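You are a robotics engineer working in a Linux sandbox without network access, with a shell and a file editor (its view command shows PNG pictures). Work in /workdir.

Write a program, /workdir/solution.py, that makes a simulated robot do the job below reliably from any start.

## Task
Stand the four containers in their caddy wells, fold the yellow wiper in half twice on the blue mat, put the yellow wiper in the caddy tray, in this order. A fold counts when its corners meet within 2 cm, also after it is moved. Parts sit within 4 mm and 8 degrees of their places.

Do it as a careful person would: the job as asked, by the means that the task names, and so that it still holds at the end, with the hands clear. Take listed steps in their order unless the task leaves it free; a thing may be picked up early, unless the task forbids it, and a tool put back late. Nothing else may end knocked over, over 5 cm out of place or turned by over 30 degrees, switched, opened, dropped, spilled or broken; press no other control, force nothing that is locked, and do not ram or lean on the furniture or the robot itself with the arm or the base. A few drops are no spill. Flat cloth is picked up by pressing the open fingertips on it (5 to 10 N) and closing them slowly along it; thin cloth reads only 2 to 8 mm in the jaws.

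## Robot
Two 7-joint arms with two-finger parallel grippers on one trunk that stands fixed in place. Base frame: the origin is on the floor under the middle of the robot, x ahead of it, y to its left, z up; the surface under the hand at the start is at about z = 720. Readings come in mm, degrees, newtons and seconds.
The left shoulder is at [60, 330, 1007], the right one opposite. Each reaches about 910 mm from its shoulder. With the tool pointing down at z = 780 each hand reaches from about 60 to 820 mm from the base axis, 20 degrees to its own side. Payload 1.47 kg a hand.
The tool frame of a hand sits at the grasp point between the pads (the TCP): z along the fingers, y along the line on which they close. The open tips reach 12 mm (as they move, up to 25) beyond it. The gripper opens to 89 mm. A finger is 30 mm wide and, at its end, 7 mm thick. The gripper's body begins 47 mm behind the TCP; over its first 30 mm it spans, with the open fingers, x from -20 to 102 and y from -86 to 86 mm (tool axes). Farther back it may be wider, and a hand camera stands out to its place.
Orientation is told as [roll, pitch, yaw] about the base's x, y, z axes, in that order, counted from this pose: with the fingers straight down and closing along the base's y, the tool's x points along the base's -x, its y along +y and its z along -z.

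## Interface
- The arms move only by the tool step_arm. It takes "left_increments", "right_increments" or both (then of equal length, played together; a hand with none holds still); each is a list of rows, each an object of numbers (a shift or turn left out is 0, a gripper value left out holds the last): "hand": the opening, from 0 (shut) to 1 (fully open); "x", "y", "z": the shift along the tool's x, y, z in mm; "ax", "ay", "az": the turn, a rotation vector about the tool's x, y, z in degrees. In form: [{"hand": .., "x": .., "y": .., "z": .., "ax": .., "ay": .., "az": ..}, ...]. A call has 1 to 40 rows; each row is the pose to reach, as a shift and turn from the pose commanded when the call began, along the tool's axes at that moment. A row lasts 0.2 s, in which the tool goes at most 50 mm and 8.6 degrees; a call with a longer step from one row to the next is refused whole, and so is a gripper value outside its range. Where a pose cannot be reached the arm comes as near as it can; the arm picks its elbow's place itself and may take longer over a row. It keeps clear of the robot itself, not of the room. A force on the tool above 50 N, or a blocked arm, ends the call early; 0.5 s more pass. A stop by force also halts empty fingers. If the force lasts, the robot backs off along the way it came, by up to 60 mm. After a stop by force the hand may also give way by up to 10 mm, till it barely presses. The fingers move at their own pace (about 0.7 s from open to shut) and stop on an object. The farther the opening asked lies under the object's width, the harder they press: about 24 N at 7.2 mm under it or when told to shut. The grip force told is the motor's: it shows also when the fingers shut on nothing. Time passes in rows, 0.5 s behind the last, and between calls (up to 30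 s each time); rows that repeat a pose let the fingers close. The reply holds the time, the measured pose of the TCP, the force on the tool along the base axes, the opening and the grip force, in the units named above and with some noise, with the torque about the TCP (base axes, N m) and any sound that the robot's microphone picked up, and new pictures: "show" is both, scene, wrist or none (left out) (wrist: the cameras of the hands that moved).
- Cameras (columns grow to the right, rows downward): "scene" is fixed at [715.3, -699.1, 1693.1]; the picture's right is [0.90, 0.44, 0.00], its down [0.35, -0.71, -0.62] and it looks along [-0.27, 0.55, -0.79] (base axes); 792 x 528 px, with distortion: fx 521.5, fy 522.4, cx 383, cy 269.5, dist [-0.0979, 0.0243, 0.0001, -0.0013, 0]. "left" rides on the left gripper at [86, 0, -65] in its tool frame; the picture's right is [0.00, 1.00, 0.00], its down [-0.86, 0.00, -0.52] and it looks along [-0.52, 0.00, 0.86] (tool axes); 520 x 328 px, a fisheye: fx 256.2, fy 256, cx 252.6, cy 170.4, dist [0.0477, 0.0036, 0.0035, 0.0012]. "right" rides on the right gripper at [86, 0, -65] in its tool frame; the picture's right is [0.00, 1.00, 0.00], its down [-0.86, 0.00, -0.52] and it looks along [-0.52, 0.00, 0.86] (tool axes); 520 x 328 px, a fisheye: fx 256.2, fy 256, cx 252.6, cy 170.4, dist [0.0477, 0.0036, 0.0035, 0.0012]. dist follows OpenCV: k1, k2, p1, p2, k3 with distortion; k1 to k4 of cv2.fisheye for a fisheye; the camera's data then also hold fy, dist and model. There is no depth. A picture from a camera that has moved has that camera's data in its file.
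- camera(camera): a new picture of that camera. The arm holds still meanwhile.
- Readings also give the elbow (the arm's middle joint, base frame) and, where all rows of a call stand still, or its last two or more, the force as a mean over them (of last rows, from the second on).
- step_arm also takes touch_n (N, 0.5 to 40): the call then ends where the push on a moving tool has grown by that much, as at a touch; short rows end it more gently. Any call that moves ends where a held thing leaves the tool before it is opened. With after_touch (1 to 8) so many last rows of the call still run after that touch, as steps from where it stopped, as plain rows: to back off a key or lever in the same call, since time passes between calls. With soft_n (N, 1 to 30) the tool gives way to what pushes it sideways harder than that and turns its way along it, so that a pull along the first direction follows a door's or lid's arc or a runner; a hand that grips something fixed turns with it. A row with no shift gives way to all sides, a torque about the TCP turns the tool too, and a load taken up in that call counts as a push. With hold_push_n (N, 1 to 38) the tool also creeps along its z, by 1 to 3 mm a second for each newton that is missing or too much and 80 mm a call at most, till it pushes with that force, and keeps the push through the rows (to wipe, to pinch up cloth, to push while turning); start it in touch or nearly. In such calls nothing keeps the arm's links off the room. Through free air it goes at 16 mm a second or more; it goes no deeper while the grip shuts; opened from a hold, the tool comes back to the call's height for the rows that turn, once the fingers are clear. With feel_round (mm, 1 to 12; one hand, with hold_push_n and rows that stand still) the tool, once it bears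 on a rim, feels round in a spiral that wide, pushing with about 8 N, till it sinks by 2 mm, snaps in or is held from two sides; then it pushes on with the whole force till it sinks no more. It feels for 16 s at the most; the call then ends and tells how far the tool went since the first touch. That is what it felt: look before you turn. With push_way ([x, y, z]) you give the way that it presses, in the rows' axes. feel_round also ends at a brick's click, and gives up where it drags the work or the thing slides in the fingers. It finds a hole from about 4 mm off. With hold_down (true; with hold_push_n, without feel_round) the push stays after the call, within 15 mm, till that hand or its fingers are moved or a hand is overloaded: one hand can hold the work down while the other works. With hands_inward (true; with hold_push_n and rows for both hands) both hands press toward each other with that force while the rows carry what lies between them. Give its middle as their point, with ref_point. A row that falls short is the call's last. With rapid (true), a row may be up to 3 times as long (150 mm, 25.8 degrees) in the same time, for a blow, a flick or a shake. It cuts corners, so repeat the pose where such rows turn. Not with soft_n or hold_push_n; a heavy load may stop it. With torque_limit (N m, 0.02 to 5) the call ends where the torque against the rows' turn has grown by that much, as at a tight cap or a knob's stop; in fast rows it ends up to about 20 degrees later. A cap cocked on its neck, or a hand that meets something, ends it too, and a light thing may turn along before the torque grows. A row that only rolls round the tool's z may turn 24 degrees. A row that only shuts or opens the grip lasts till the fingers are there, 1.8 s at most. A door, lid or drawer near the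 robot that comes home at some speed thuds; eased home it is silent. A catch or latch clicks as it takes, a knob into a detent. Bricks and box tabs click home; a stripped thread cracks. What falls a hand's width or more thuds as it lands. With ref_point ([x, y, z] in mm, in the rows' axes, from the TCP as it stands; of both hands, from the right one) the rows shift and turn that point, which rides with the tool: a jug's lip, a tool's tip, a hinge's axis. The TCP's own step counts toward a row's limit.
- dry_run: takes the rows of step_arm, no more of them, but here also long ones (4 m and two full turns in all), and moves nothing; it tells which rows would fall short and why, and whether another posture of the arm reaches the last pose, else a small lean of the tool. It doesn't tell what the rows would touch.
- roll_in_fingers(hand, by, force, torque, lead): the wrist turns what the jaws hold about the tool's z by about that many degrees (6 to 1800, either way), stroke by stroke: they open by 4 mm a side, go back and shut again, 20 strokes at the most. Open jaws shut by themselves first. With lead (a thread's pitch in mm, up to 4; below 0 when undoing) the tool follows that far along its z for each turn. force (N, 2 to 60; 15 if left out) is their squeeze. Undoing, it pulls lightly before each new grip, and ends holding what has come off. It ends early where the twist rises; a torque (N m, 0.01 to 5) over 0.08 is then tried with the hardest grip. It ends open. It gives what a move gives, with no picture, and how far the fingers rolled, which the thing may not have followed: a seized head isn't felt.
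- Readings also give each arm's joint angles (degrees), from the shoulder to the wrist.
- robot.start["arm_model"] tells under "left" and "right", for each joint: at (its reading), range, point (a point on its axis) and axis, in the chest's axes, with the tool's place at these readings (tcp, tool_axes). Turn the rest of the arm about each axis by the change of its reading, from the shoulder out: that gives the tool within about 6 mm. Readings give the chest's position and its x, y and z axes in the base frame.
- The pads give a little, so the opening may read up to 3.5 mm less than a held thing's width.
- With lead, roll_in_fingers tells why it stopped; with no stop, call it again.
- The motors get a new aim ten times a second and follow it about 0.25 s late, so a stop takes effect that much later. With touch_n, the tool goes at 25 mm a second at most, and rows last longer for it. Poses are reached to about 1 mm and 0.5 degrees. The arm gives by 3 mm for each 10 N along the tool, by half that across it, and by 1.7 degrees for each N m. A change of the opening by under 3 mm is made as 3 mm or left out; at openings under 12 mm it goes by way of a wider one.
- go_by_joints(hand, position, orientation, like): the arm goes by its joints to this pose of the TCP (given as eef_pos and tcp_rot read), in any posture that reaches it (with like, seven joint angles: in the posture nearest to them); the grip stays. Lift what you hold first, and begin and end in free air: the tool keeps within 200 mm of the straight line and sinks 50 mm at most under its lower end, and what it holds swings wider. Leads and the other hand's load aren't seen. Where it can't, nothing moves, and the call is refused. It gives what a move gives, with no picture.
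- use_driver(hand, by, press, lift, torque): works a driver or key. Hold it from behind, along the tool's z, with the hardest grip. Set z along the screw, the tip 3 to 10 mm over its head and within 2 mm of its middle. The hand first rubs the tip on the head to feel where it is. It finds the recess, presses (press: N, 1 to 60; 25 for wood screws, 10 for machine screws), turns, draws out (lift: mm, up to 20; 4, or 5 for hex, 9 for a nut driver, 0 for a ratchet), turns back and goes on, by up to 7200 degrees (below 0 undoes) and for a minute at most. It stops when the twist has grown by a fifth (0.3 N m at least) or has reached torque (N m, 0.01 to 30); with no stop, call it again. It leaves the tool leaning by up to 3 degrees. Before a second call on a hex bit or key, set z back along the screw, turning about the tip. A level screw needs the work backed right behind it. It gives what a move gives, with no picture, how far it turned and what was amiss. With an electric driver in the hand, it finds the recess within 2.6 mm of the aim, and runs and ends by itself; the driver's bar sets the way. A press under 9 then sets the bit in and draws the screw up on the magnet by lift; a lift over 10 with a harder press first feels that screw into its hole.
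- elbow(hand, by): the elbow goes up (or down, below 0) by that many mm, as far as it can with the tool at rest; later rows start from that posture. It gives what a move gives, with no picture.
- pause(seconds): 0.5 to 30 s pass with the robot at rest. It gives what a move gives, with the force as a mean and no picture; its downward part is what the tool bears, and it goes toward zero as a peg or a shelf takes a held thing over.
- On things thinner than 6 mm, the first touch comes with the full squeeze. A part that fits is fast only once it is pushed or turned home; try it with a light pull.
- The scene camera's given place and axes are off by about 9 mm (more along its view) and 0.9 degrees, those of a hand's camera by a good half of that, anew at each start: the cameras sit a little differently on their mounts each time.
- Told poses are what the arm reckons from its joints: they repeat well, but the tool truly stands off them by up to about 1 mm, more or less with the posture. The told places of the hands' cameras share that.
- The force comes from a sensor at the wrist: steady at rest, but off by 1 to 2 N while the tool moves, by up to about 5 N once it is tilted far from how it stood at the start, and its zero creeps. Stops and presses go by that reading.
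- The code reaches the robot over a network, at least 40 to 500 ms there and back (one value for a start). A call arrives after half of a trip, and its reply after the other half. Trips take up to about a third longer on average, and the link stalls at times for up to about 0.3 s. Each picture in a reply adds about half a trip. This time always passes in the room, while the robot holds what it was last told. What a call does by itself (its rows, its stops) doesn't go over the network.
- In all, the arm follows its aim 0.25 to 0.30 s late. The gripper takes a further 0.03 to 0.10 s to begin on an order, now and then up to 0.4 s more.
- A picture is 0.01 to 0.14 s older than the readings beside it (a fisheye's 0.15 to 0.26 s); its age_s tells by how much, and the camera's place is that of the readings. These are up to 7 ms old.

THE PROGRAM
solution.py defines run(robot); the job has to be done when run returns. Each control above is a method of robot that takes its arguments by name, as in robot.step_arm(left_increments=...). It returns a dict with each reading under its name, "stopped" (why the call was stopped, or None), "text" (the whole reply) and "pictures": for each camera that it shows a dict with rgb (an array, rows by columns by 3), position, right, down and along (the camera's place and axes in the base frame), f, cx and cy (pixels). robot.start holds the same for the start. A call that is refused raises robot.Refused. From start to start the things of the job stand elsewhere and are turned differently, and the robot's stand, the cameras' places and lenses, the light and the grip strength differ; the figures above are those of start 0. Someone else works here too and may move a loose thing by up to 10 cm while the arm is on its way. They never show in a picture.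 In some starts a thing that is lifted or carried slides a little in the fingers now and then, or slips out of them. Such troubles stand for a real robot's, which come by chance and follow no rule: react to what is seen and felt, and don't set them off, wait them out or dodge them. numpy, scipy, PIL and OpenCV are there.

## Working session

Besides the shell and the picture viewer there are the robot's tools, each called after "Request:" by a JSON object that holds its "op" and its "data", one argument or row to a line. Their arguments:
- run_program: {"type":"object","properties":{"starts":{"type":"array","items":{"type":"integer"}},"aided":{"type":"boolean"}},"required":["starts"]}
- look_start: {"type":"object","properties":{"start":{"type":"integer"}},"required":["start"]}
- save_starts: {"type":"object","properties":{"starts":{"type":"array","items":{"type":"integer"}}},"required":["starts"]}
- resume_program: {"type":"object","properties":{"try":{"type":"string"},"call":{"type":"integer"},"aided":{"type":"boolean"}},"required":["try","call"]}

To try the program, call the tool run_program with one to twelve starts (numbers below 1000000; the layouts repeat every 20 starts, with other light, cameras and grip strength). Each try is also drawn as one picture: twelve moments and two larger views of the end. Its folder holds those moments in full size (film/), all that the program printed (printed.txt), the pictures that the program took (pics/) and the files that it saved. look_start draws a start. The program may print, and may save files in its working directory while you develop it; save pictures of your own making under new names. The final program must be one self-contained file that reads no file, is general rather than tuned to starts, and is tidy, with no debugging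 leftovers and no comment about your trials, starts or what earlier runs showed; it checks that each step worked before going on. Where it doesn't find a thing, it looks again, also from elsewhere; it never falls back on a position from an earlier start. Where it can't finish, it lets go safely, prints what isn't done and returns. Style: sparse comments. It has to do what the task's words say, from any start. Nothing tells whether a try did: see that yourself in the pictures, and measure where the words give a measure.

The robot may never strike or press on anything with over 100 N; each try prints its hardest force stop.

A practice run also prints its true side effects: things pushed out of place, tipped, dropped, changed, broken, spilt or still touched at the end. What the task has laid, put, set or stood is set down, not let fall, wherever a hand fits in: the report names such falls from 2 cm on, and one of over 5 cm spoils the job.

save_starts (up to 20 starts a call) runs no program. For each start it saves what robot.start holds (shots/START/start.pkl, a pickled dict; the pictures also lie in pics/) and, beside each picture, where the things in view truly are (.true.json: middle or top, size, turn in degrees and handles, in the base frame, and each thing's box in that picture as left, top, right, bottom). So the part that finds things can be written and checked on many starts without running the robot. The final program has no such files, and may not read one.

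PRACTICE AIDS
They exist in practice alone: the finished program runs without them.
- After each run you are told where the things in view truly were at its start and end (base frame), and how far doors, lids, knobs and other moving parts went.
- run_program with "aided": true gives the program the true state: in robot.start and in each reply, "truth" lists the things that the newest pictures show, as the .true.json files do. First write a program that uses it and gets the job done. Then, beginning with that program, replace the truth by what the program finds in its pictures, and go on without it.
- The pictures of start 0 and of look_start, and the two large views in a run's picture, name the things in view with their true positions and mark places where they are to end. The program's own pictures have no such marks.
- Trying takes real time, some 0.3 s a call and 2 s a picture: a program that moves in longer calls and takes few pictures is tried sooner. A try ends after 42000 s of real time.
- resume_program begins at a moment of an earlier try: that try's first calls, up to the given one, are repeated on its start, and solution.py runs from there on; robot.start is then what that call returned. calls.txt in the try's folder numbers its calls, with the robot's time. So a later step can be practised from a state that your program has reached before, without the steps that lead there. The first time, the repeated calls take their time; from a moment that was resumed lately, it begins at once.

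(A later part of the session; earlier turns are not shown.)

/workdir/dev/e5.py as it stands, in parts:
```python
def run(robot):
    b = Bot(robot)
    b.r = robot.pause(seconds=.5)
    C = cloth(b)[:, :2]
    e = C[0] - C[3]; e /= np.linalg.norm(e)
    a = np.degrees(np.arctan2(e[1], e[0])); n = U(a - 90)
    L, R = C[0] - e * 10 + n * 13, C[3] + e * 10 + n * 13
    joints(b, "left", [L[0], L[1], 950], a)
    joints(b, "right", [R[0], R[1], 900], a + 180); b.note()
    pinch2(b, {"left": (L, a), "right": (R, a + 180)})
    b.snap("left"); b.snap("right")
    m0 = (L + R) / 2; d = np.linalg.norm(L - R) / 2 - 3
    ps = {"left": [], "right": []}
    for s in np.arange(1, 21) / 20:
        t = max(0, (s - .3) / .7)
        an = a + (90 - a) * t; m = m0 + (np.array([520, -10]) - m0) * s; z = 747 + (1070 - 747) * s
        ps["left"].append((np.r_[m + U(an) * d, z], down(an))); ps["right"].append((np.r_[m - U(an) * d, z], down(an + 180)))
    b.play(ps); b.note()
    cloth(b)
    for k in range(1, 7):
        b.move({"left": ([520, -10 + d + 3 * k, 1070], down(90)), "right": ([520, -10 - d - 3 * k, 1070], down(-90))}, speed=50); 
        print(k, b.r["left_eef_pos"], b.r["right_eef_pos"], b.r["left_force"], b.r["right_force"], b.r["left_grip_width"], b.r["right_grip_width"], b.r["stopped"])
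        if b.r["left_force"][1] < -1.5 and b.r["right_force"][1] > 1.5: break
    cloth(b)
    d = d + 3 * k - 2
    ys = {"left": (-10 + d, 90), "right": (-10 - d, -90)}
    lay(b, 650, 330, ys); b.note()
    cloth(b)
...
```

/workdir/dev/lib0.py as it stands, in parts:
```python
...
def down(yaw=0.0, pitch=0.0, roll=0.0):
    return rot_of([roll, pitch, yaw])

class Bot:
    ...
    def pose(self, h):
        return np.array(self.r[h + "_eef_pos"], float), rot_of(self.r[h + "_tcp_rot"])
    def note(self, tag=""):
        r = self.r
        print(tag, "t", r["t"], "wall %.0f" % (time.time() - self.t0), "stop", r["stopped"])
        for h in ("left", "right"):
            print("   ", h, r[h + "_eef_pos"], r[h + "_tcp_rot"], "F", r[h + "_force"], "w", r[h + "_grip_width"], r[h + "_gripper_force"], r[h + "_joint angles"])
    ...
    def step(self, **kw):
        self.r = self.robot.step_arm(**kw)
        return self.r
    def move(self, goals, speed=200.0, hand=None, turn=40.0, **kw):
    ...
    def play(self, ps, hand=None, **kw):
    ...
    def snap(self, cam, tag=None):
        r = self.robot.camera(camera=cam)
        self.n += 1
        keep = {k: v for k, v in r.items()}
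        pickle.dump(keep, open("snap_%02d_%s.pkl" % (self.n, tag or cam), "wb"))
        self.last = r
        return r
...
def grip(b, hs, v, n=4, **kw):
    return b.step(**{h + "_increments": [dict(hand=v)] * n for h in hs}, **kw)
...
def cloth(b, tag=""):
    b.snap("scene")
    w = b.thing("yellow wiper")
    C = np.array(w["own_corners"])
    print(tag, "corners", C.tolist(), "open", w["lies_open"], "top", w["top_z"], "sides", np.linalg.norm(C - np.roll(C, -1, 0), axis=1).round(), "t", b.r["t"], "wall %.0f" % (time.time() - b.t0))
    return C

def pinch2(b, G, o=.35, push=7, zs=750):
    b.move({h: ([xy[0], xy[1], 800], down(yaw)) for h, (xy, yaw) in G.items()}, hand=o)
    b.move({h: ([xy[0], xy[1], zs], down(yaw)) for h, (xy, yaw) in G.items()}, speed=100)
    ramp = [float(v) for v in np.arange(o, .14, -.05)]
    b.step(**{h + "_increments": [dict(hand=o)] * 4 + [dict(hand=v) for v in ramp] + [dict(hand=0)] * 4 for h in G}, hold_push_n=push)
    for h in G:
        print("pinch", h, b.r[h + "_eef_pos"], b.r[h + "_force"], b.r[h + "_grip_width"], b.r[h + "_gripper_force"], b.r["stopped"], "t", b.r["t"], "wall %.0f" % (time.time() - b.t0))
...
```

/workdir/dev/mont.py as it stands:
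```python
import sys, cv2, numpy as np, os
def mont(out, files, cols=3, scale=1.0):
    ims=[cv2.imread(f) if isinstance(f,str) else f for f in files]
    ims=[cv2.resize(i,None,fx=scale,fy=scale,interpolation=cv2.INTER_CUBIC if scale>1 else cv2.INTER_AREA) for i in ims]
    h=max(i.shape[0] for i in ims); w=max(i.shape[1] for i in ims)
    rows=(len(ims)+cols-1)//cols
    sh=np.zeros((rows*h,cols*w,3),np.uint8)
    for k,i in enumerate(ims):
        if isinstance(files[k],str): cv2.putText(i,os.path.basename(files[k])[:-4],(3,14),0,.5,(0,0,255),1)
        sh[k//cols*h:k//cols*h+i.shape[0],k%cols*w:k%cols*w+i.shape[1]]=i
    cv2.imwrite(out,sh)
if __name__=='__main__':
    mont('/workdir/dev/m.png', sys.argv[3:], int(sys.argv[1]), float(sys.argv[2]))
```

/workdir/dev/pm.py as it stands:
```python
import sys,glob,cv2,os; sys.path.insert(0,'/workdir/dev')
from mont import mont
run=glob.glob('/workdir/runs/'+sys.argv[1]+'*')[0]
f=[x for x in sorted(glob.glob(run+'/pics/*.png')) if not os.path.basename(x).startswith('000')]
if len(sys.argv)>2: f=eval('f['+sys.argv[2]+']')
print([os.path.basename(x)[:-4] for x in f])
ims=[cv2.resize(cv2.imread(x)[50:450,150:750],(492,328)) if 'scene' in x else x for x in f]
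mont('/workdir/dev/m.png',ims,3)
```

View /workdir/dev/m.png

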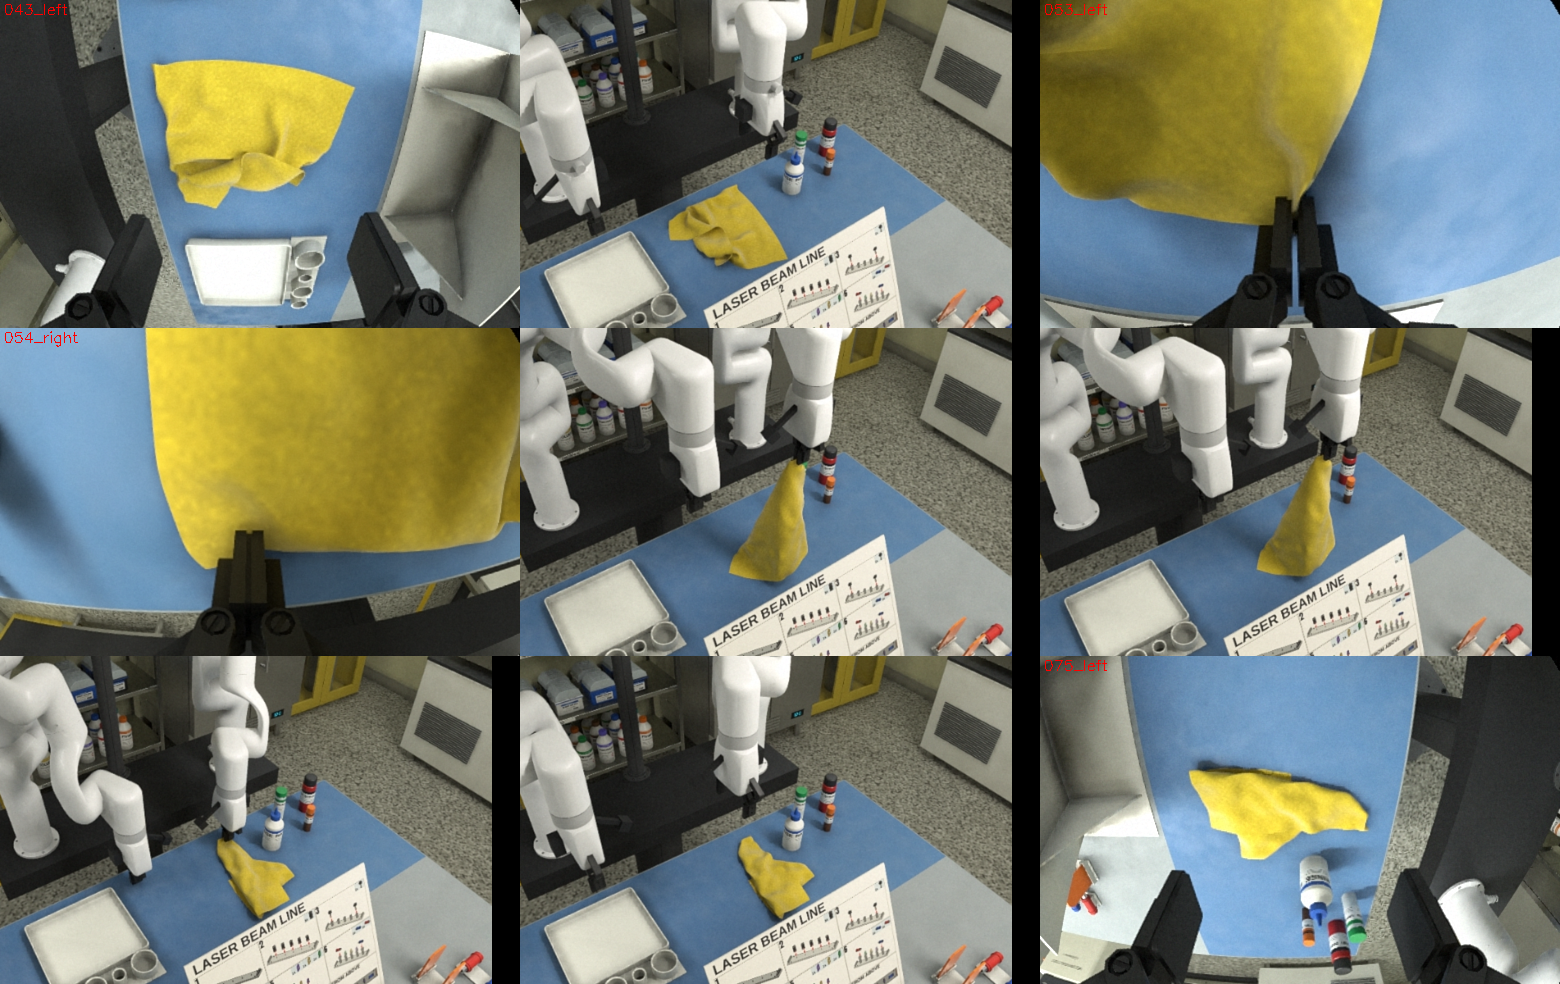

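```bash
cd /workdir; sed -i 's/L, R = C\[0\] - e \* 10 + n \* 13, C\[3\] + e \* 10 + n \* 13/L, R = C[0] - e * 14 + n * 22, C[3] + e * 14 + n * 22/; s/    m0 = (L + R)/    if min(b.r["left_grip_width"], b.r["right_grip_width"]) < 1: return\n    m0 = (L + R)/; s/range(1, 7)/range(1, 12)/' dev/e5.py; cat dev/lib0.py dev/e5.py > solution.py
```

```text
(no output)
```

Request:
{"op": "resume_program", "data": {
  "try": "005_start5",
  "call": 32,
  "aided": true
}}

```text
start 5: the program ran to its end; ended at 88 s after 9 calls; force stops 0; side effects: wk wiper is still touched; picture: runs/007_start5/film.png
truly, at the start (base frame, mm): rinse bottle middle [411.0, 227.0, 790.0], turned -65.0 degrees; swab canister middle [332.0, 317.0, 773.0], turned 1.0 degrees; duster can middle [348.0, 412.0, 782.0], turned 9.0 degrees; lens fluid vial middle [419.0, 354.0, 764.0], turned 172.0 degrees; yellow wiper middle [429.0, -39.0, 734.0], its own corners [[459.0, 0.0, 721.0], [528.0, -42.0, 733.0], [341.0, -135.0, 721.0], [395.0, 35.0, 721.0]], 30% lying open; blue mat top [480.0, -30.0, 720.0], turned -90.0 degrees; caddy tray top [420.0, -340.0, 724.0], turned -90.0 degrees; wipe-down caddy middle [456.0, -340.0, 737.0], turned -90.0 degrees
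truly, at the end (base frame, mm): rinse bottle middle [411.0, 227.0, 790.0], turned -65.0 degrees; swab canister middle [332.0, 317.0, 773.0], turned 1.0 degrees; duster can middle [348.0, 412.0, 782.0], turned 9.0 degrees; lens fluid vial middle [419.0, 354.0, 764.0], turned 172.0 degrees; yellow wiper middle [437.0, -20.0, 729.0], its own corners [[596.0, 49.0, 721.0], [522.0, -93.0, 731.0], [379.0, -143.0, 721.0], [306.0, 92.0, 721.0]], 54% lying open; blue mat top [480.0, -30.0, 720.0], turned -90.0 degrees; caddy tray top [420.0, -340.0, 724.0], turned -90.0 degrees; laser line leaflet middle [791.0, -50.0, 853.0], turned 90.0 degrees; beam shield middle [920.0, 255.0, 775.0], turned 180.0 degrees; wipe-down caddy middle [456.0, -340.0, 737.0], turned -90.0 degrees; beam shield middle [970.0, 255.0, 775.0], turned 180.0 degrees
 corners [[595.0, 66.0, 721.0], [521.0, -95.0, 730.0], [384.0, -148.0, 721.0], [312.0, 102.0, 721.0]] open 0.58 top 758.0 sides [177. 147. 260. 285.] t 65.1 wall 2
 t 75.2 wall 10 stop None
    left [578.1, 46.2, 949.8] [0.2, 0.0, -7.3] F [-0.2, 0.0, -0.2] w 88.8 0.0 [10.6, 25.9, 22.9, 87.4, -10.8, 68.9, -151.9]
    right [323.9, 77.6, 899.6] [0.1, 0.0, 172.6] F [-0.3, 0.5, 0.0] w 88.8 0.1 [55.5, 7.4, 1.6, 119.6, -0.3, 53.1, 64.7]
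pinch left [580.2, 45.0, 745.8] [-0.6, 0.4, 7.1] 0.0 23.0 None t 87.2 wall 61
pinch right [324.1, 80.2, 746.5] [-0.2, 0.0, 6.8] 3.3 4.4 None t 87.2 wall 61
```

```bash
cd /workdir; python3 dev/pm.py 007 2:
```

```text
['055_left', '056_right']
```

View /workdir/dev/m.png

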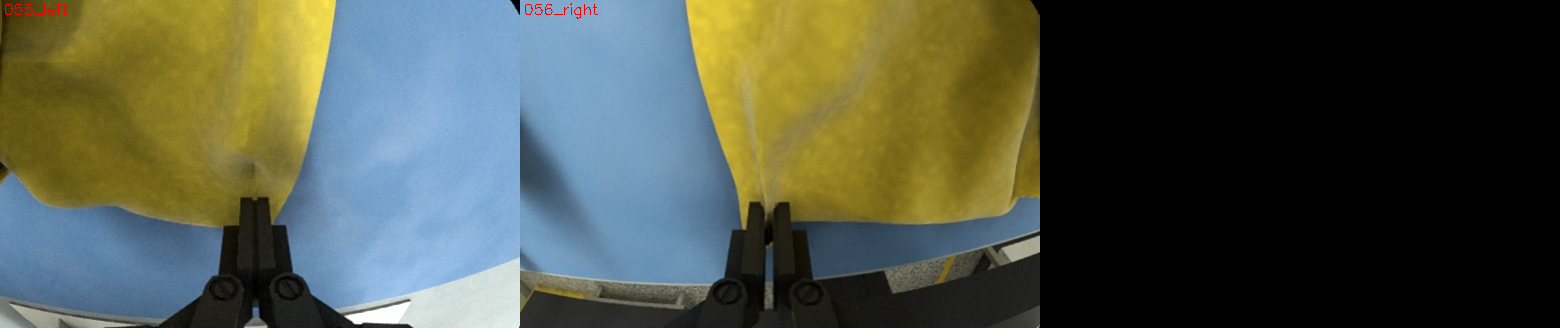

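```bash
cd /workdir; cat >> dev/lib0.py <<'E'

def pinch3(b, G, o=.5, push=7, step=.1, low=.15, settle=4, zs=750):
    b.move({h: ([xy[0], xy[1], 775], down(yaw)) for h, (xy, yaw) in G.items()}, hand=o)
    b.move({h: ([xy[0], xy[1], zs], down(yaw)) for h, (xy, yaw) in G.items()}, speed=100)
    t0 = b.r["t"]
    b.step(**{h + "_increments": [dict(hand=o)] * settle for h in G}, hold_push_n=push)
    f0 = {h: (b.r[h + "_force"][2], b.r[h + "_eef_pos"][2]) for h in G}
    t1 = b.r["t"]
    ramp = [float(v) for v in np.arange(o - step, low, -step)]
    b.step(**{h + "_increments": [dict(hand=v) for v in ramp] + [dict(hand=0)] * 4 for h in G}, hold_push_n=push)
    for h in G:
        print("pinch", h, "o", o, "pre", f0[h], "post", b.r[h + "_eef_pos"][2], b.r[h + "_force"][2], "W", b.r[h + "_grip_width"], b.r[h + "_gripper_force"], b.r["stopped"], "dt %.1f %.1f" % (t1 - t0, b.r["t"] - t1), "wall %.0f" % (time.time() - b.t0))
E
python3 - <<'E'
s=open('/workdir/dev/e5.py').read()
s=s.replace("n * 22","n * 27")
s=s.replace('''    pinch2(b, {"left": (L, a), "right": (R, a + 180)})
''','''    G = {"left": (L, a), "right": (R, a + 180)}
    b.move({h: ([xy[0], xy[1], 800], down(yaw)) for h, (xy, yaw) in G.items()}, hand=.5)
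    for o in (.5, .6, .7):
        pinch3(b, G, o)
        print(b.r["text"][-300:])
        G = {h: v for h, v in G.items() if b.r[h + "_grip_width"] < 1}
        if not G: break
''').replace("/ 2 - 3","/ 2 - 8")
open('/workdir/dev/e5.py','w').write(s)
E
cat dev/lib0.py dev/e5.py > solution.py
```

```text
(no output)
```

Request:
{"op": "resume_program", "data": {
  "try": "005_start5",
  "call": 32,
  "aided": true
}}

```text
start 5: the program ran to its end; ended at 108 s after 27 calls; force stops 0; side effects: none; picture: runs/008_start5/film.png
truly, at the start (base frame, mm): rinse bottle middle [411.0, 227.0, 790.0], turned -65.0 degrees; swab canister middle [332.0, 317.0, 773.0], turned 1.0 degrees; duster can middle [348.0, 412.0, 782.0], turned 9.0 degrees; lens fluid vial middle [419.0, 354.0, 764.0], turned 172.0 degrees; yellow wiper middle [429.0, -39.0, 734.0], its own corners [[459.0, 0.0, 721.0], [528.0, -42.0, 733.0], [341.0, -135.0, 721.0], [395.0, 35.0, 721.0]], 30% lying open; blue mat top [480.0, -30.0, 720.0], turned -90.0 degrees; caddy tray top [420.0, -340.0, 724.0], turned -90.0 degrees; wipe-down caddy middle [456.0, -340.0, 737.0], turned -90.0 degrees
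truly, at the end (base frame, mm): rinse bottle middle [411.0, 227.0, 790.0], turned -65.0 degrees; swab canister middle [332.0, 317.0, 773.0], turned 1.0 degrees; duster can middle [348.0, 412.0, 782.0], turned 9.0 degrees; lens fluid vial middle [419.0, 354.0, 764.0], turned 172.0 degrees; yellow wiper middle [440.0, -17.0, 724.0], its own corners [[300.0, 117.0, 721.0], [581.0, 126.0, 721.0], [572.0, -166.0, 721.0], [304.0, -154.0, 721.0]], 84% lying open; blue mat top [480.0, -30.0, 720.0], turned -90.0 degrees; caddy tray top [420.0, -340.0, 724.0], turned -90.0 degrees; wipe-down caddy middle [456.0, -340.0, 737.0], turned -90.0 degrees; laser line leaflet middle [791.0, -50.0, 853.0], turned 90.0 degrees
0 sides [177. 147. 260. 285.] t 65.1 wall 2
 t 75.1 wall 10 stop None
    left [577.7, 41.0, 949.8] [0.2, 0.1, -7.3] F [-0.1, 0.0, -0.1] w 88.8 0.0 [10.8, 26.6, 23.5, 86.6, -11.2, 69.4, -151.2]
    right [323.8, 71.6, 899.8] [0.1, 0.2, 172.7] F [-0.1, 0.3, -0.5] w 88.8 0.1 [48.6, 6.5, 8.4, 120.7, -1.5, 52.8, 65.1]
pinch left o 0.5 pre (6.9, 745.2) post 746.3 7.0 W 2.4 24.9 None dt 1.6 3.6 wall 45
pinch right o 0.5 pre (8.3, 745.2) post 746.4 7.4 W 2.7 21.6 None dt 1.6 3.6 wall 45
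.9, 125.5, -6.1, 30.1, 68.6]
right_elbow: [165.0, -196.1, 1250.8]
left joints allow a turn about the tool's z of: [50.0, -360.0]
right joints allow a turn about the tool's z of: [150.0, -280.0]
chest position: [-0.2, 0.1, 1007.0]
chest axes: [[1.0, 0.0, 0.0002], [0.0, 1.0, 0.0], [-0.0002, 0.0, 1.0]]
 t 90.3 wall 81 stop None
    left [520.4, 112.3, 1064.6] [0.6, 0.0, 89.8] F [0.0, 0.1, -0.5] w 2.4 24.6 [13.0, 6.6, 13.1, 93.0, -1.2, 81.1, -64.0]
    right [521.4, -132.5, 1065.3] [-0.2, 0.1, -90.0] F [0.1, 0.4, -0.8] w 2.7 21.5 [28.7, 4.6, -5.8, 95.3, 0.6, 80.2, -67.2]
 corners [[512.0, 122.0, 1029.0], [491.0, 105.0, 792.0], [505.0, -159.0, 796.0], [510.0, -145.0, 1026.0]] open 0.13 top 1054.0 sides [239. 264. 230. 267.] t 90.3 wall 84
1 [519.9, 113.4, 1070.1] [519.8, -133.6, 1069.4] [-0.1, 0.1, -0.2] [-0.3, 0.6, -0.3] 2.4 2.7 None
2 [521.2, 117.0, 1070.2] [519.5, -136.2, 1070.5] [0.0, -0.1, 0.0] [-0.2, 0.3, -0.7] 2.4 2.7 None
3 [519.4, 118.8, 1070.3] [520.5, -139.7, 1069.8] [0.0, -0.2, -0.3] [0.0, 0.4, -0.7] 2.4 2.7 None
4 [519.7, 122.7, 1070.1] [519.5, -142.8, 1070.0] [0.1, -0.9, -0.1] [0.0, 1.3, -0.6] 2.4 2.7 None
5 [520.1, 124.1, 1069.6] [520.0, -143.8, 1069.9] [0.1, -3.4, -0.2] [-0.2, 3.9, -0.9] 2.4 2.7 None
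 corners [[513.0, 132.0, 1031.0], [507.0, 109.0, 795.0], [513.0, -158.0, 799.0], [509.0, -156.0, 1031.0]] open 0.08 top 1059.0 sides [237. 267. 232. 288.] t 95.6 wall 115
 t 101.8 wall 147 stop None
    left [333.3, 123.6, 751.4] [-0.2, 0.3, 90.2] F [0.5, -3.2, 0.2] w 2.4 24.1 [18.0, 5.2, 18.1, 155.5, -4.5, 19.4, -49.6]
    right [331.4, -145.4, 752.7] [0.1, -0.1, -90.1] F [0.5, 3.7, 0.7] w 2.7 21.1 [32.4, 2.7, 1.7, 158.1, -0.5, 19.2, -55.3]
 corners [[322.0, 128.0, 721.0], [581.0, 126.0, 721.0], [572.0, -165.0, 721.0], [329.0, -162.0, 721.0]] open 0.82 top 744.0 sides [259. 291. 243. 290.] t 101.8 wall 150
 corners [[300.0, 117.0, 721.0], [581.0, 126.0, 721.0], [572.0, -166.0, 721.0], [304.0, -154.0, 721.0]] open 0.84 top 748.0 sides [281. 292. 268. 271.] t 107.3 wall 165
```

```bash
cd /workdir; grep pinch runs/008*/printed.txt; python3 dev/pm.py 008 2:
```

```text
pinch left o 0.5 pre (6.9, 745.2) post 746.3 7.0 W 2.4 24.9 None dt 1.6 3.6 wall 45
pinch right o 0.5 pre (8.3, 745.2) post 746.4 7.4 W 2.7 21.6 None dt 1.6 3.6 wall 45
['057_left', '058_right', '061_scene', '068_scene', '072_scene', '076_scene', '077_left']
```

View /workdir/dev/m.png

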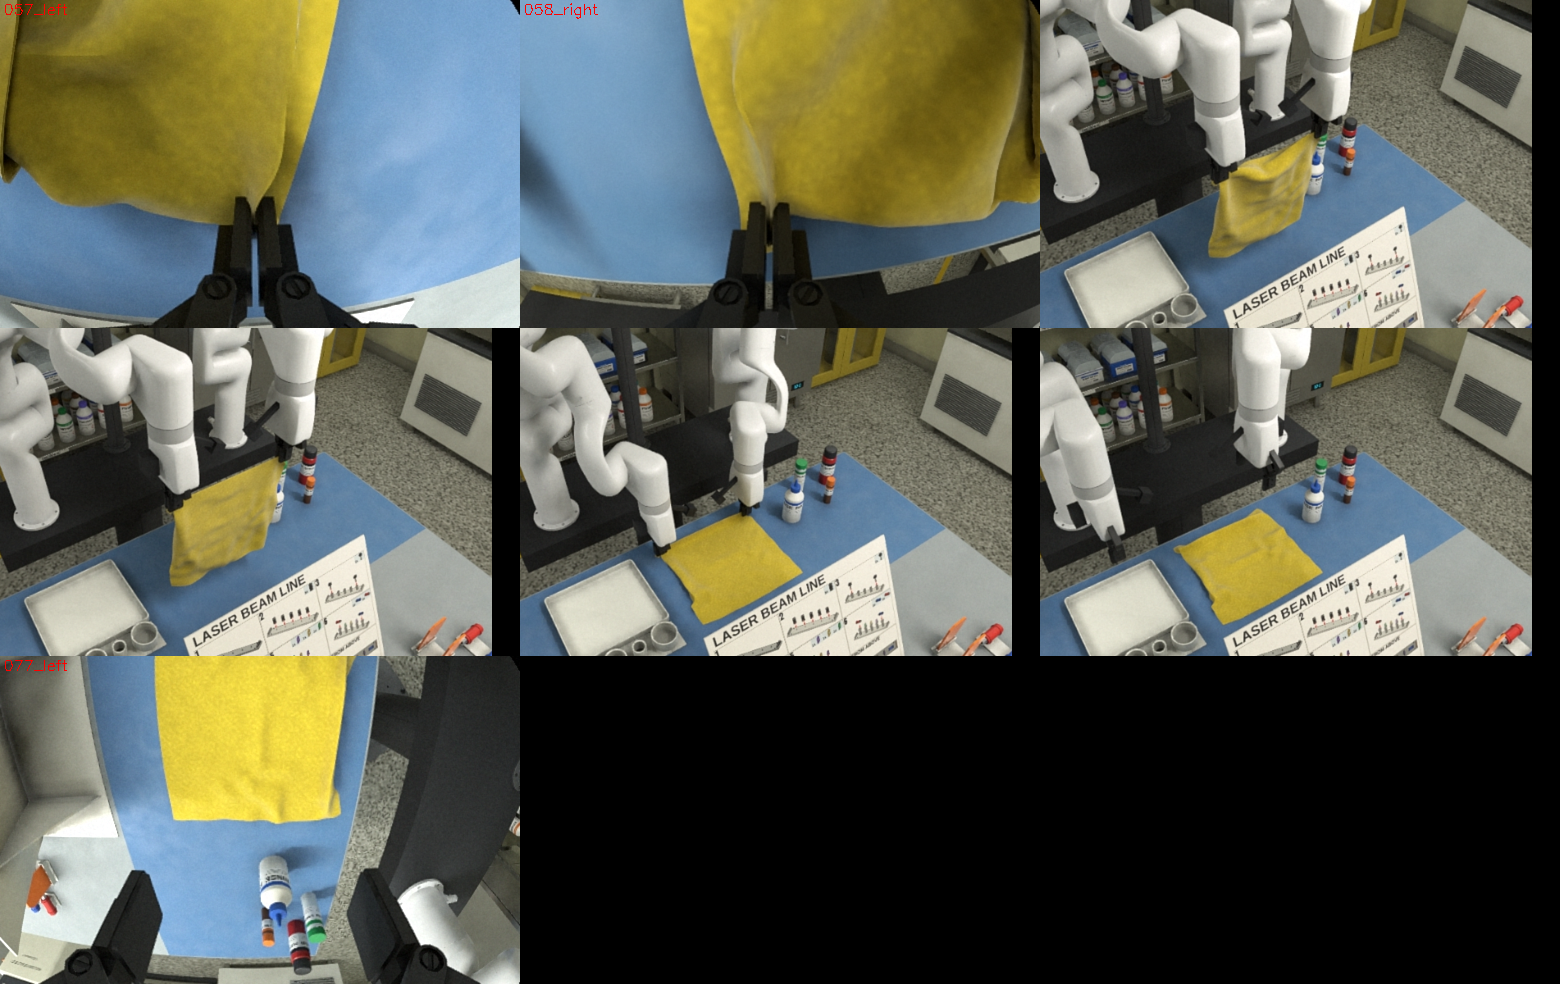

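```bash
cd /workdir; tail -1 runs/008*/calls.txt; cat >> dev/lib0.py <<'E'
def pinch_retry(b, G, os=(.5, .6, .7), **kw):
    b.move({h: ([xy[0], xy[1], 800], down(yaw)) for h, (xy, yaw) in G.items()}, hand=os[0])
    for o in os:
        pinch3(b, G, o, **kw)
        G = {h: v for h, v in G.items() if b.r[h + "_grip_width"] < 1}
        if not G: return True
    return False
E
cat > dev/e6.py <<'E'
def run(robot):
    b = Bot(robot)
    b.r = robot.pause(seconds=.5)
    C = cloth(b)[:, :2]
    L, R = C[1] + [-25, -12], C[2] + [-25, 12]
    b.move({"left": ([L[0], L[1], 900], down(90)), "right": ([R[0], R[1], 900], down(-90))})
    if not pinch_retry(b, {"left": (L, 90), "right": (R, -90)}): return
    cloth(b)
    T = {"left": C[0] + [35, -5], "right": C[3] + [35, 5]}
    S = {"left": L, "right": R}
    yw = {"left": 90, "right": -90}
    ps = {h: [] for h in T}
    for s in np.arange(1, 17) / 16:
        t = (1 - np.cos(np.pi * s)) / 2
        for h in T:
            ps[h].append((np.r_[S[h] + (T[h] - S[h]) * t, 747 + 8 * s + 95 * np.sin(np.pi * s)], down(yw[h])))
    b.play(ps); b.note()
    cloth(b); b.snap("left"); b.snap("right")
    grip(b, T, .6)
    cloth(b); b.snap("left"); b.snap("right")
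    b.move({h: (np.r_[T[h], 830], down(yw[h])) for h in T}, speed=100)
    cloth(b); b.snap("left"); b.snap("right")
    b.move({"left": ([400, -50, 950], down(90)), "right": ([400, -330, 950], down(-90))}, hand=1)
    cloth(b); b.snap("left")
E
cat dev/lib0.py dev/e6.py > solution.py
```

```text
59 107.9 s camera
```

Request:
{"op": "resume_program", "data": {
  "try": "008_start5",
  "call": 59,
  "aided": true
}}

```text
start 5: the program ran to its end; ended at 136 s after 24 calls; force stops 0; side effects: none; picture: runs/009_start5/film.png
truly, at the start (base frame, mm): rinse bottle middle [411.0, 227.0, 790.0], turned -65.0 degrees; swab canister middle [332.0, 317.0, 773.0], turned 1.0 degrees; duster can middle [348.0, 412.0, 782.0], turned 9.0 degrees; lens fluid vial middle [419.0, 354.0, 764.0], turned 172.0 degrees; yellow wiper middle [429.0, -39.0, 734.0], its own corners [[459.0, 0.0, 721.0], [528.0, -42.0, 733.0], [341.0, -135.0, 721.0], [395.0, 35.0, 721.0]], 30% lying open; blue mat top [480.0, -30.0, 720.0], turned -90.0 degrees; caddy tray top [420.0, -340.0, 724.0], turned -90.0 degrees; wipe-down caddy middle [456.0, -340.0, 737.0], turned -90.0 degrees
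truly, at the end (base frame, mm): rinse bottle middle [411.0, 227.0, 790.0], turned -65.0 degrees; swab canister middle [332.0, 317.0, 773.0], turned 1.0 degrees; duster can middle [348.0, 412.0, 782.0], turned 9.0 degrees; lens fluid vial middle [419.0, 354.0, 764.0], turned 172.0 degrees; yellow wiper middle [368.0, -17.0, 725.0], its own corners [[319.0, 128.0, 721.0], [346.0, 126.0, 725.0], [362.0, -157.0, 730.0], [305.0, -156.0, 721.0]], 44% lying open; blue mat top [480.0, -30.0, 720.0], turned -90.0 degrees; caddy tray top [420.0, -340.0, 724.0], turned -90.0 degrees; wipe-down caddy middle [456.0, -340.0, 737.0], turned -90.0 degrees; laser line leaflet middle [791.0, -50.0, 853.0], turned 90.0 degrees
 corners [[300.0, 117.0, 721.0], [581.0, 126.0, 721.0], [572.0, -166.0, 721.0], [304.0, -154.0, 721.0]] open 0.84 top 748.0 sides [281. 292. 268. 271.] t 109.3 wall 2
pinch left o 0.5 pre (8.0, 745.1) post 746.5 7.1 W 2.4 28.4 None dt 1.5 3.4 wall 33
pinch right o 0.5 pre (8.6, 744.7) post 745.8 6.0 W 2.4 28.0 None dt 1.5 3.4 wall 33
 corners [[313.0, 123.0, 721.0], [570.0, 124.0, 721.0], [551.0, -166.0, 721.0], [312.0, -154.0, 721.0]] open 0.83 top 743.0 sides [257. 291. 239. 277.] t 122.3 wall 36
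 t 126.6 wall 60 stop None
    left [332.9, 112.9, 751.1] [0.1, 0.1, 90.2] F [0.2, 0.1, 0.6] w 2.4 27.8 [18.4, 6.4, 18.9, 154.0, -5.4, 20.1, -47.5]
    right [336.9, -150.0, 751.5] [-0.2, -0.1, -90.1] F [-0.3, 0.4, 0.3] w 2.4 27.7 [38.1, 3.3, -4.9, 157.4, 0.9, 19.5, -57.6]
 corners [[319.0, 128.0, 721.0], [347.0, 124.0, 724.0], [339.0, -162.0, 724.0], [304.0, -156.0, 721.0]] open 0.44 top 745.0 sides [ 28. 286.  36. 284.] t 126.6 wall 62
 corners [[319.0, 128.0, 721.0], [346.0, 126.0, 725.0], [362.0, -157.0, 728.0], [305.0, -156.0, 721.0]] open 0.44 top 748.0 sides [ 27. 283.  57. 284.] t 129.7 wall 81
 corners [[319.0, 128.0, 721.0], [346.0, 126.0, 725.0], [362.0, -157.0, 730.0], [305.0, -156.0, 721.0]] open 0.44 top 749.0 sides [ 27. 283.  58. 284.] t 132.3 wall 91
 corners [[319.0, 128.0, 721.0], [346.0, 126.0, 725.0], [362.0, -157.0, 730.0], [305.0, -156.0, 721.0]] open 0.44 top 749.0 sides [ 27. 283.  58. 284.] t 135.5 wall 96
```

```bash
cd /workdir; python3 dev/pm.py 009 2:
```

```text
['089_scene', '091_scene', '092_left', '093_right', '095_scene', '096_left', '097_right', '099_scene', '100_left', '101_right', '103_scene', '104_left']
```

View /workdir/dev/m.png

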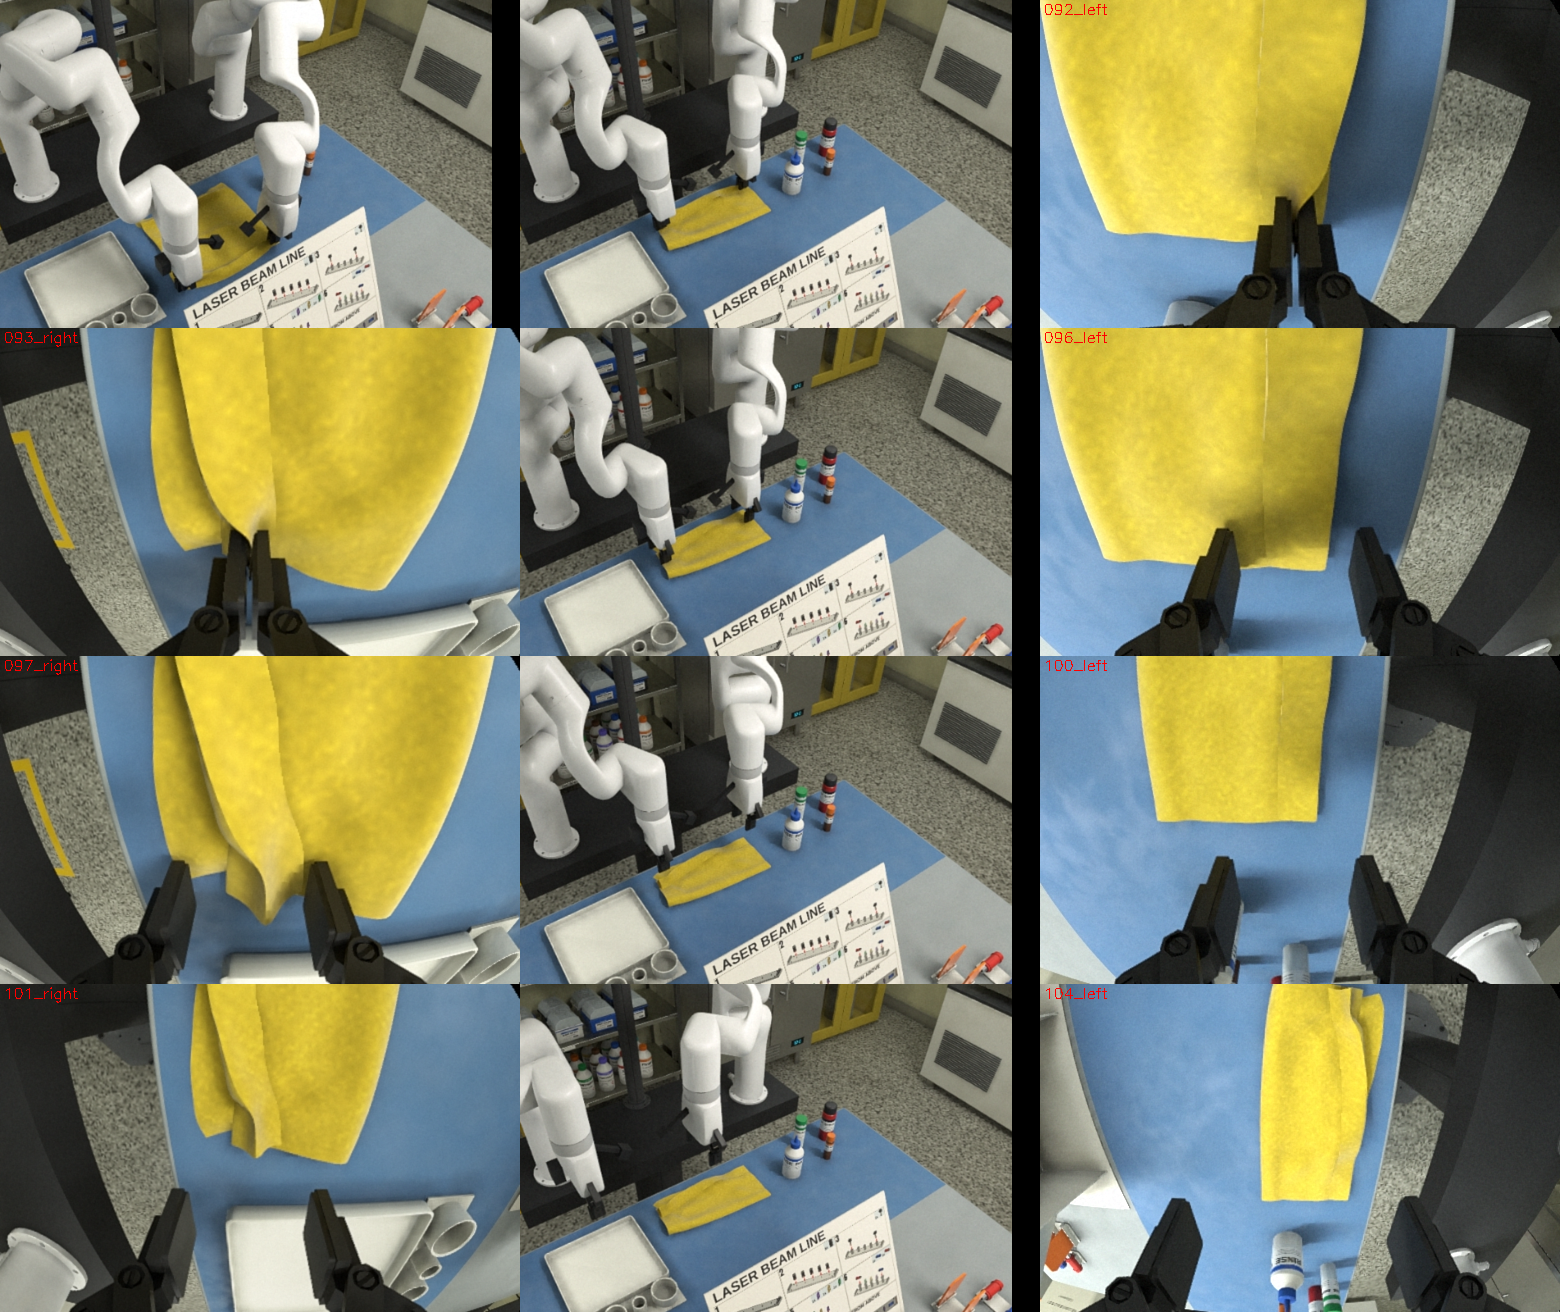

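```bash
cd /workdir; tail -9 runs/008*/calls.txt; cat >> dev/lib0.py <<'E'
def spread(b, D, o=.55, push=3, n=6):
    """Open while pressing; each hand travels by D[h] (base xy)."""
    b.step(**{h + "_increments": [dict(hand=0)] * 6 for h in D}, hold_push_n=push)
    a = {}
    for h, d in D.items():
        p, R = b.pose(h)
        rows = b.rows(h, [(p + np.r_[d, 0] * s, R) for s in np.arange(1, n + 1) / n])
        for r, s in zip(rows, np.arange(1, n + 1) / n):
            r["hand"] = float(max(.15, o * s))
        a[h + "_increments"] = rows
    b.step(**a, hold_push_n=push)
    for h in D: print("spread", h, b.r[h + "_eef_pos"], b.r[h + "_force"], b.r[h + "_grip_width"])
def up(b, hs, z, **kw):
    b.move({h: (np.r_[b.pose(h)[0][:2], z], None) for h in hs}, **kw)
E
cat > dev/e7.py <<'E'
def run(robot):
    b = Bot(robot)
    b.r = robot.pause(seconds=.5)
    C = cloth(b)[:, :2]
    H = ["left", "right"]
    spread(b, {"left": [-30, 0], "right": [-30, 0]})
    cloth(b); b.snap("left"); b.snap("right")
    up(b, H, 830)
    C = cloth(b)[:, :2]
    L, R = (C[0] + C[1]) / 2 + [0, -14], (C[2] + C[3]) / 2 + [0, 14]
    b.move({"left": ([L[0], L[1], 900], down(90)), "right": ([R[0], R[1], 900], down(-90))}); b.snap("left"); b.snap("right")
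    if not pinch_retry(b, {"left": (L, 90), "right": (R, -90)}, os=(.6, .7)): return
    cloth(b)
    S = {"left": L, "right": R}; yw = {"left": 90, "right": -90}
    b.move({h: (np.r_[S[h], 895], down(yw[h])) for h in H}, speed=100); b.note()
    cloth(b); b.snap("left")
    ps = {h: [(np.r_[S[h] + [170 * s, 0], 750 + 135 * min(1, (1 - s) / .9)], down(yw[h])) for s in np.arange(1, 13) / 12] for h in H}
    b.play(ps); b.note()
    cloth(b); b.snap("left")
    grip(b, H, .5)
    up(b, H, 850)
    cloth(b); b.snap("left"); b.snap("right")
E
cat dev/lib0.py dev/e7.py > solution.py
```

```text
51 95.9 s camera
52 97.8 s step_arm
53 101.8 s step_arm
54 102.0 s camera
55 103.9 s step_arm
56 105.1 s step_arm
57 107.3 s step_arm
58 107.5 s camera
59 107.9 s camera
```

Request:
{"op": "resume_program", "data": {
  "try": "008_start5",
  "call": 53,
  "aided": true
}}

```text
start 5: the program ran to its end; ended at 139 s after 29 calls; force stops 0; side effects: none; picture: runs/010_start5/film.png
truly, at the start (base frame, mm): rinse bottle middle [411.0, 227.0, 790.0], turned -65.0 degrees; swab canister middle [332.0, 317.0, 773.0], turned 1.0 degrees; duster can middle [348.0, 412.0, 782.0], turned 9.0 degrees; lens fluid vial middle [419.0, 354.0, 764.0], turned 172.0 degrees; yellow wiper middle [429.0, -39.0, 734.0], its own corners [[459.0, 0.0, 721.0], [528.0, -42.0, 733.0], [341.0, -135.0, 721.0], [395.0, 35.0, 721.0]], 30% lying open; blue mat top [480.0, -30.0, 720.0], turned -90.0 degrees; caddy tray top [420.0, -340.0, 724.0], turned -90.0 degrees; wipe-down caddy middle [456.0, -340.0, 737.0], turned -90.0 degrees
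truly, at the end (base frame, mm): rinse bottle middle [411.0, 227.0, 790.0], turned -65.0 degrees; swab canister middle [332.0, 317.0, 773.0], turned 1.0 degrees; duster can middle [348.0, 412.0, 782.0], turned 9.0 degrees; yellow wiper middle [539.0, -27.0, 724.0], its own corners [[459.0, 121.0, 721.0], [465.0, 107.0, 721.0], [504.0, -181.0, 726.0], [472.0, -170.0, 721.0]], 50% lying open; blue mat top [480.0, -30.0, 720.0], turned -90.0 degrees; caddy tray top [420.0, -340.0, 724.0], turned -90.0 degrees; laser line leaflet middle [791.0, -50.0, 853.0], turned 90.0 degrees; wipe-down caddy middle [456.0, -340.0, 737.0], turned -90.0 degrees; beam shield middle [920.0, 255.0, 775.0], turned 180.0 degrees; beam shield middle [970.0, 255.0, 775.0], turned 180.0 degrees
 corners [[322.0, 128.0, 721.0], [581.0, 126.0, 721.0], [572.0, -165.0, 721.0], [329.0, -162.0, 721.0]] open 0.82 top 744.0 sides [259. 291. 243. 290.] t 103.0 wall 10
spread left [302.5, 124.5, 745.0] [-0.1, -0.1, 0.2] 49.2
spread right [301.0, -146.3, 745.1] [0.6, 0.2, 1.8] 49.5
 corners [[273.0, 126.0, 721.0], [569.0, 132.0, 721.0], [567.0, -160.0, 721.0], [294.0, -150.0, 721.0]] open 0.9 top 743.0 sides [296. 292. 273. 277.] t 107.3 wall 33
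 corners [[275.0, 126.0, 721.0], [569.0, 131.0, 721.0], [566.0, -160.0, 721.0], [292.0, -150.0, 721.0]] open 0.89 top 745.0 sides [294. 291. 274. 277.] t 109.9 wall 42
pinch left o 0.6 pre (10.2, 743.7) post 746.2 7.4 W 2.7 11.1 None dt 1.6 7.9 wall 114
pinch right o 0.6 pre (8.3, 744.1) post 746.8 6.9 W 6.3 2.8 None dt 1.6 7.9 wall 114
 corners [[303.0, 131.0, 721.0], [546.0, 132.0, 721.0], [544.0, -160.0, 721.0], [315.0, -158.0, 722.0]] open 0.79 top 744.0 sides [243. 292. 229. 289.] t 126.4 wall 116
 t 129.9 wall 134 stop None
    left [421.4, 116.3, 891.1] [0.1, 0.0, 90.1] F [0.1, -0.2, -0.3] w 2.7 11.0 [14.9, -3.7, 15.5, 134.3, 1.4, 49.4, -60.4]
    right [428.2, -142.0, 889.8] [-0.4, -0.4, -89.9] F [-0.2, 0.6, -0.3] w 3.9 28.1 [27.6, -4.3, -0.5, 135.2, -0.3, 49.7, -62.7]
 corners [[413.0, 127.0, 735.0], [416.0, 112.0, 735.0], [433.0, -169.0, 754.0], [415.0, -162.0, 739.0]] open 0.11 top 881.0 sides [ 15. 282.  24. 289.] t 129.9 wall 136
 t 133.8 wall 158 stop None
    left [591.8, 113.3, 749.9] [0.3, 0.0, 89.7] F [-0.5, -0.4, 0.7] w 2.7 11.2 [13.3, 37.7, 9.8, 102.5, -9.0, 40.8, -62.4]
    right [599.0, -140.8, 750.3] [-0.2, 0.1, -90.0] F [0.1, 0.4, 0.2] w 3.9 28.1 [20.8, 36.7, -1.7, 103.5, 1.7, 40.0, -71.9]
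 corners [[460.0, 123.0, 721.0], [466.0, 109.0, 721.0], [508.0, -178.0, 734.0], [479.0, -172.0, 721.0]] open 0.48 top 745.0 sides [ 15. 290.  32. 296.] t 133.8 wall 161
 corners [[459.0, 121.0, 721.0], [465.0, 107.0, 721.0], [504.0, -181.0, 726.0], [472.0, -170.0, 721.0]] open 0.5 top 742.0 sides [ 15. 291.  34. 291.] t 138.1 wall 178
```

```bash
cd /workdir; grep -v "^    " runs/010*/printed.txt | head -7; sed -i 's/^if len(sys.argv)>2/if os.environ.get("W"): f=[x for x in f if "scene" not in x]\nif len(sys.argv)>2/' dev/pm.py; W=1 python3 dev/pm.py 010
```

```text
 corners [[322.0, 128.0, 721.0], [581.0, 126.0, 721.0], [572.0, -165.0, 721.0], [329.0, -162.0, 721.0]] open 0.82 top 744.0 sides [259. 291. 243. 290.] t 103.0 wall 10
spread left [302.5, 124.5, 745.0] [-0.1, -0.1, 0.2] 49.2
spread right [301.0, -146.3, 745.1] [0.6, 0.2, 1.8] 49.5
 corners [[273.0, 126.0, 721.0], [569.0, 132.0, 721.0], [567.0, -160.0, 721.0], [294.0, -150.0, 721.0]] open 0.9 top 743.0 sides [296. 292. 273. 277.] t 107.3 wall 33
 corners [[275.0, 126.0, 721.0], [569.0, 131.0, 721.0], [566.0, -160.0, 721.0], [292.0, -150.0, 721.0]] open 0.89 top 745.0 sides [294. 291. 274. 277.] t 109.9 wall 42
pinch left o 0.6 pre (10.2, 743.7) post 746.2 7.4 W 2.7 11.1 None dt 1.6 7.9 wall 114
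pinch right o 0.6 pre (8.3, 744.1) post 746.8 6.9 W 6.3 2.8 None dt 1.6 7.9 wall 114
['078_left', '079_right', '083_left', '084_right', '095_left', '098_left', '102_left', '103_right']
```

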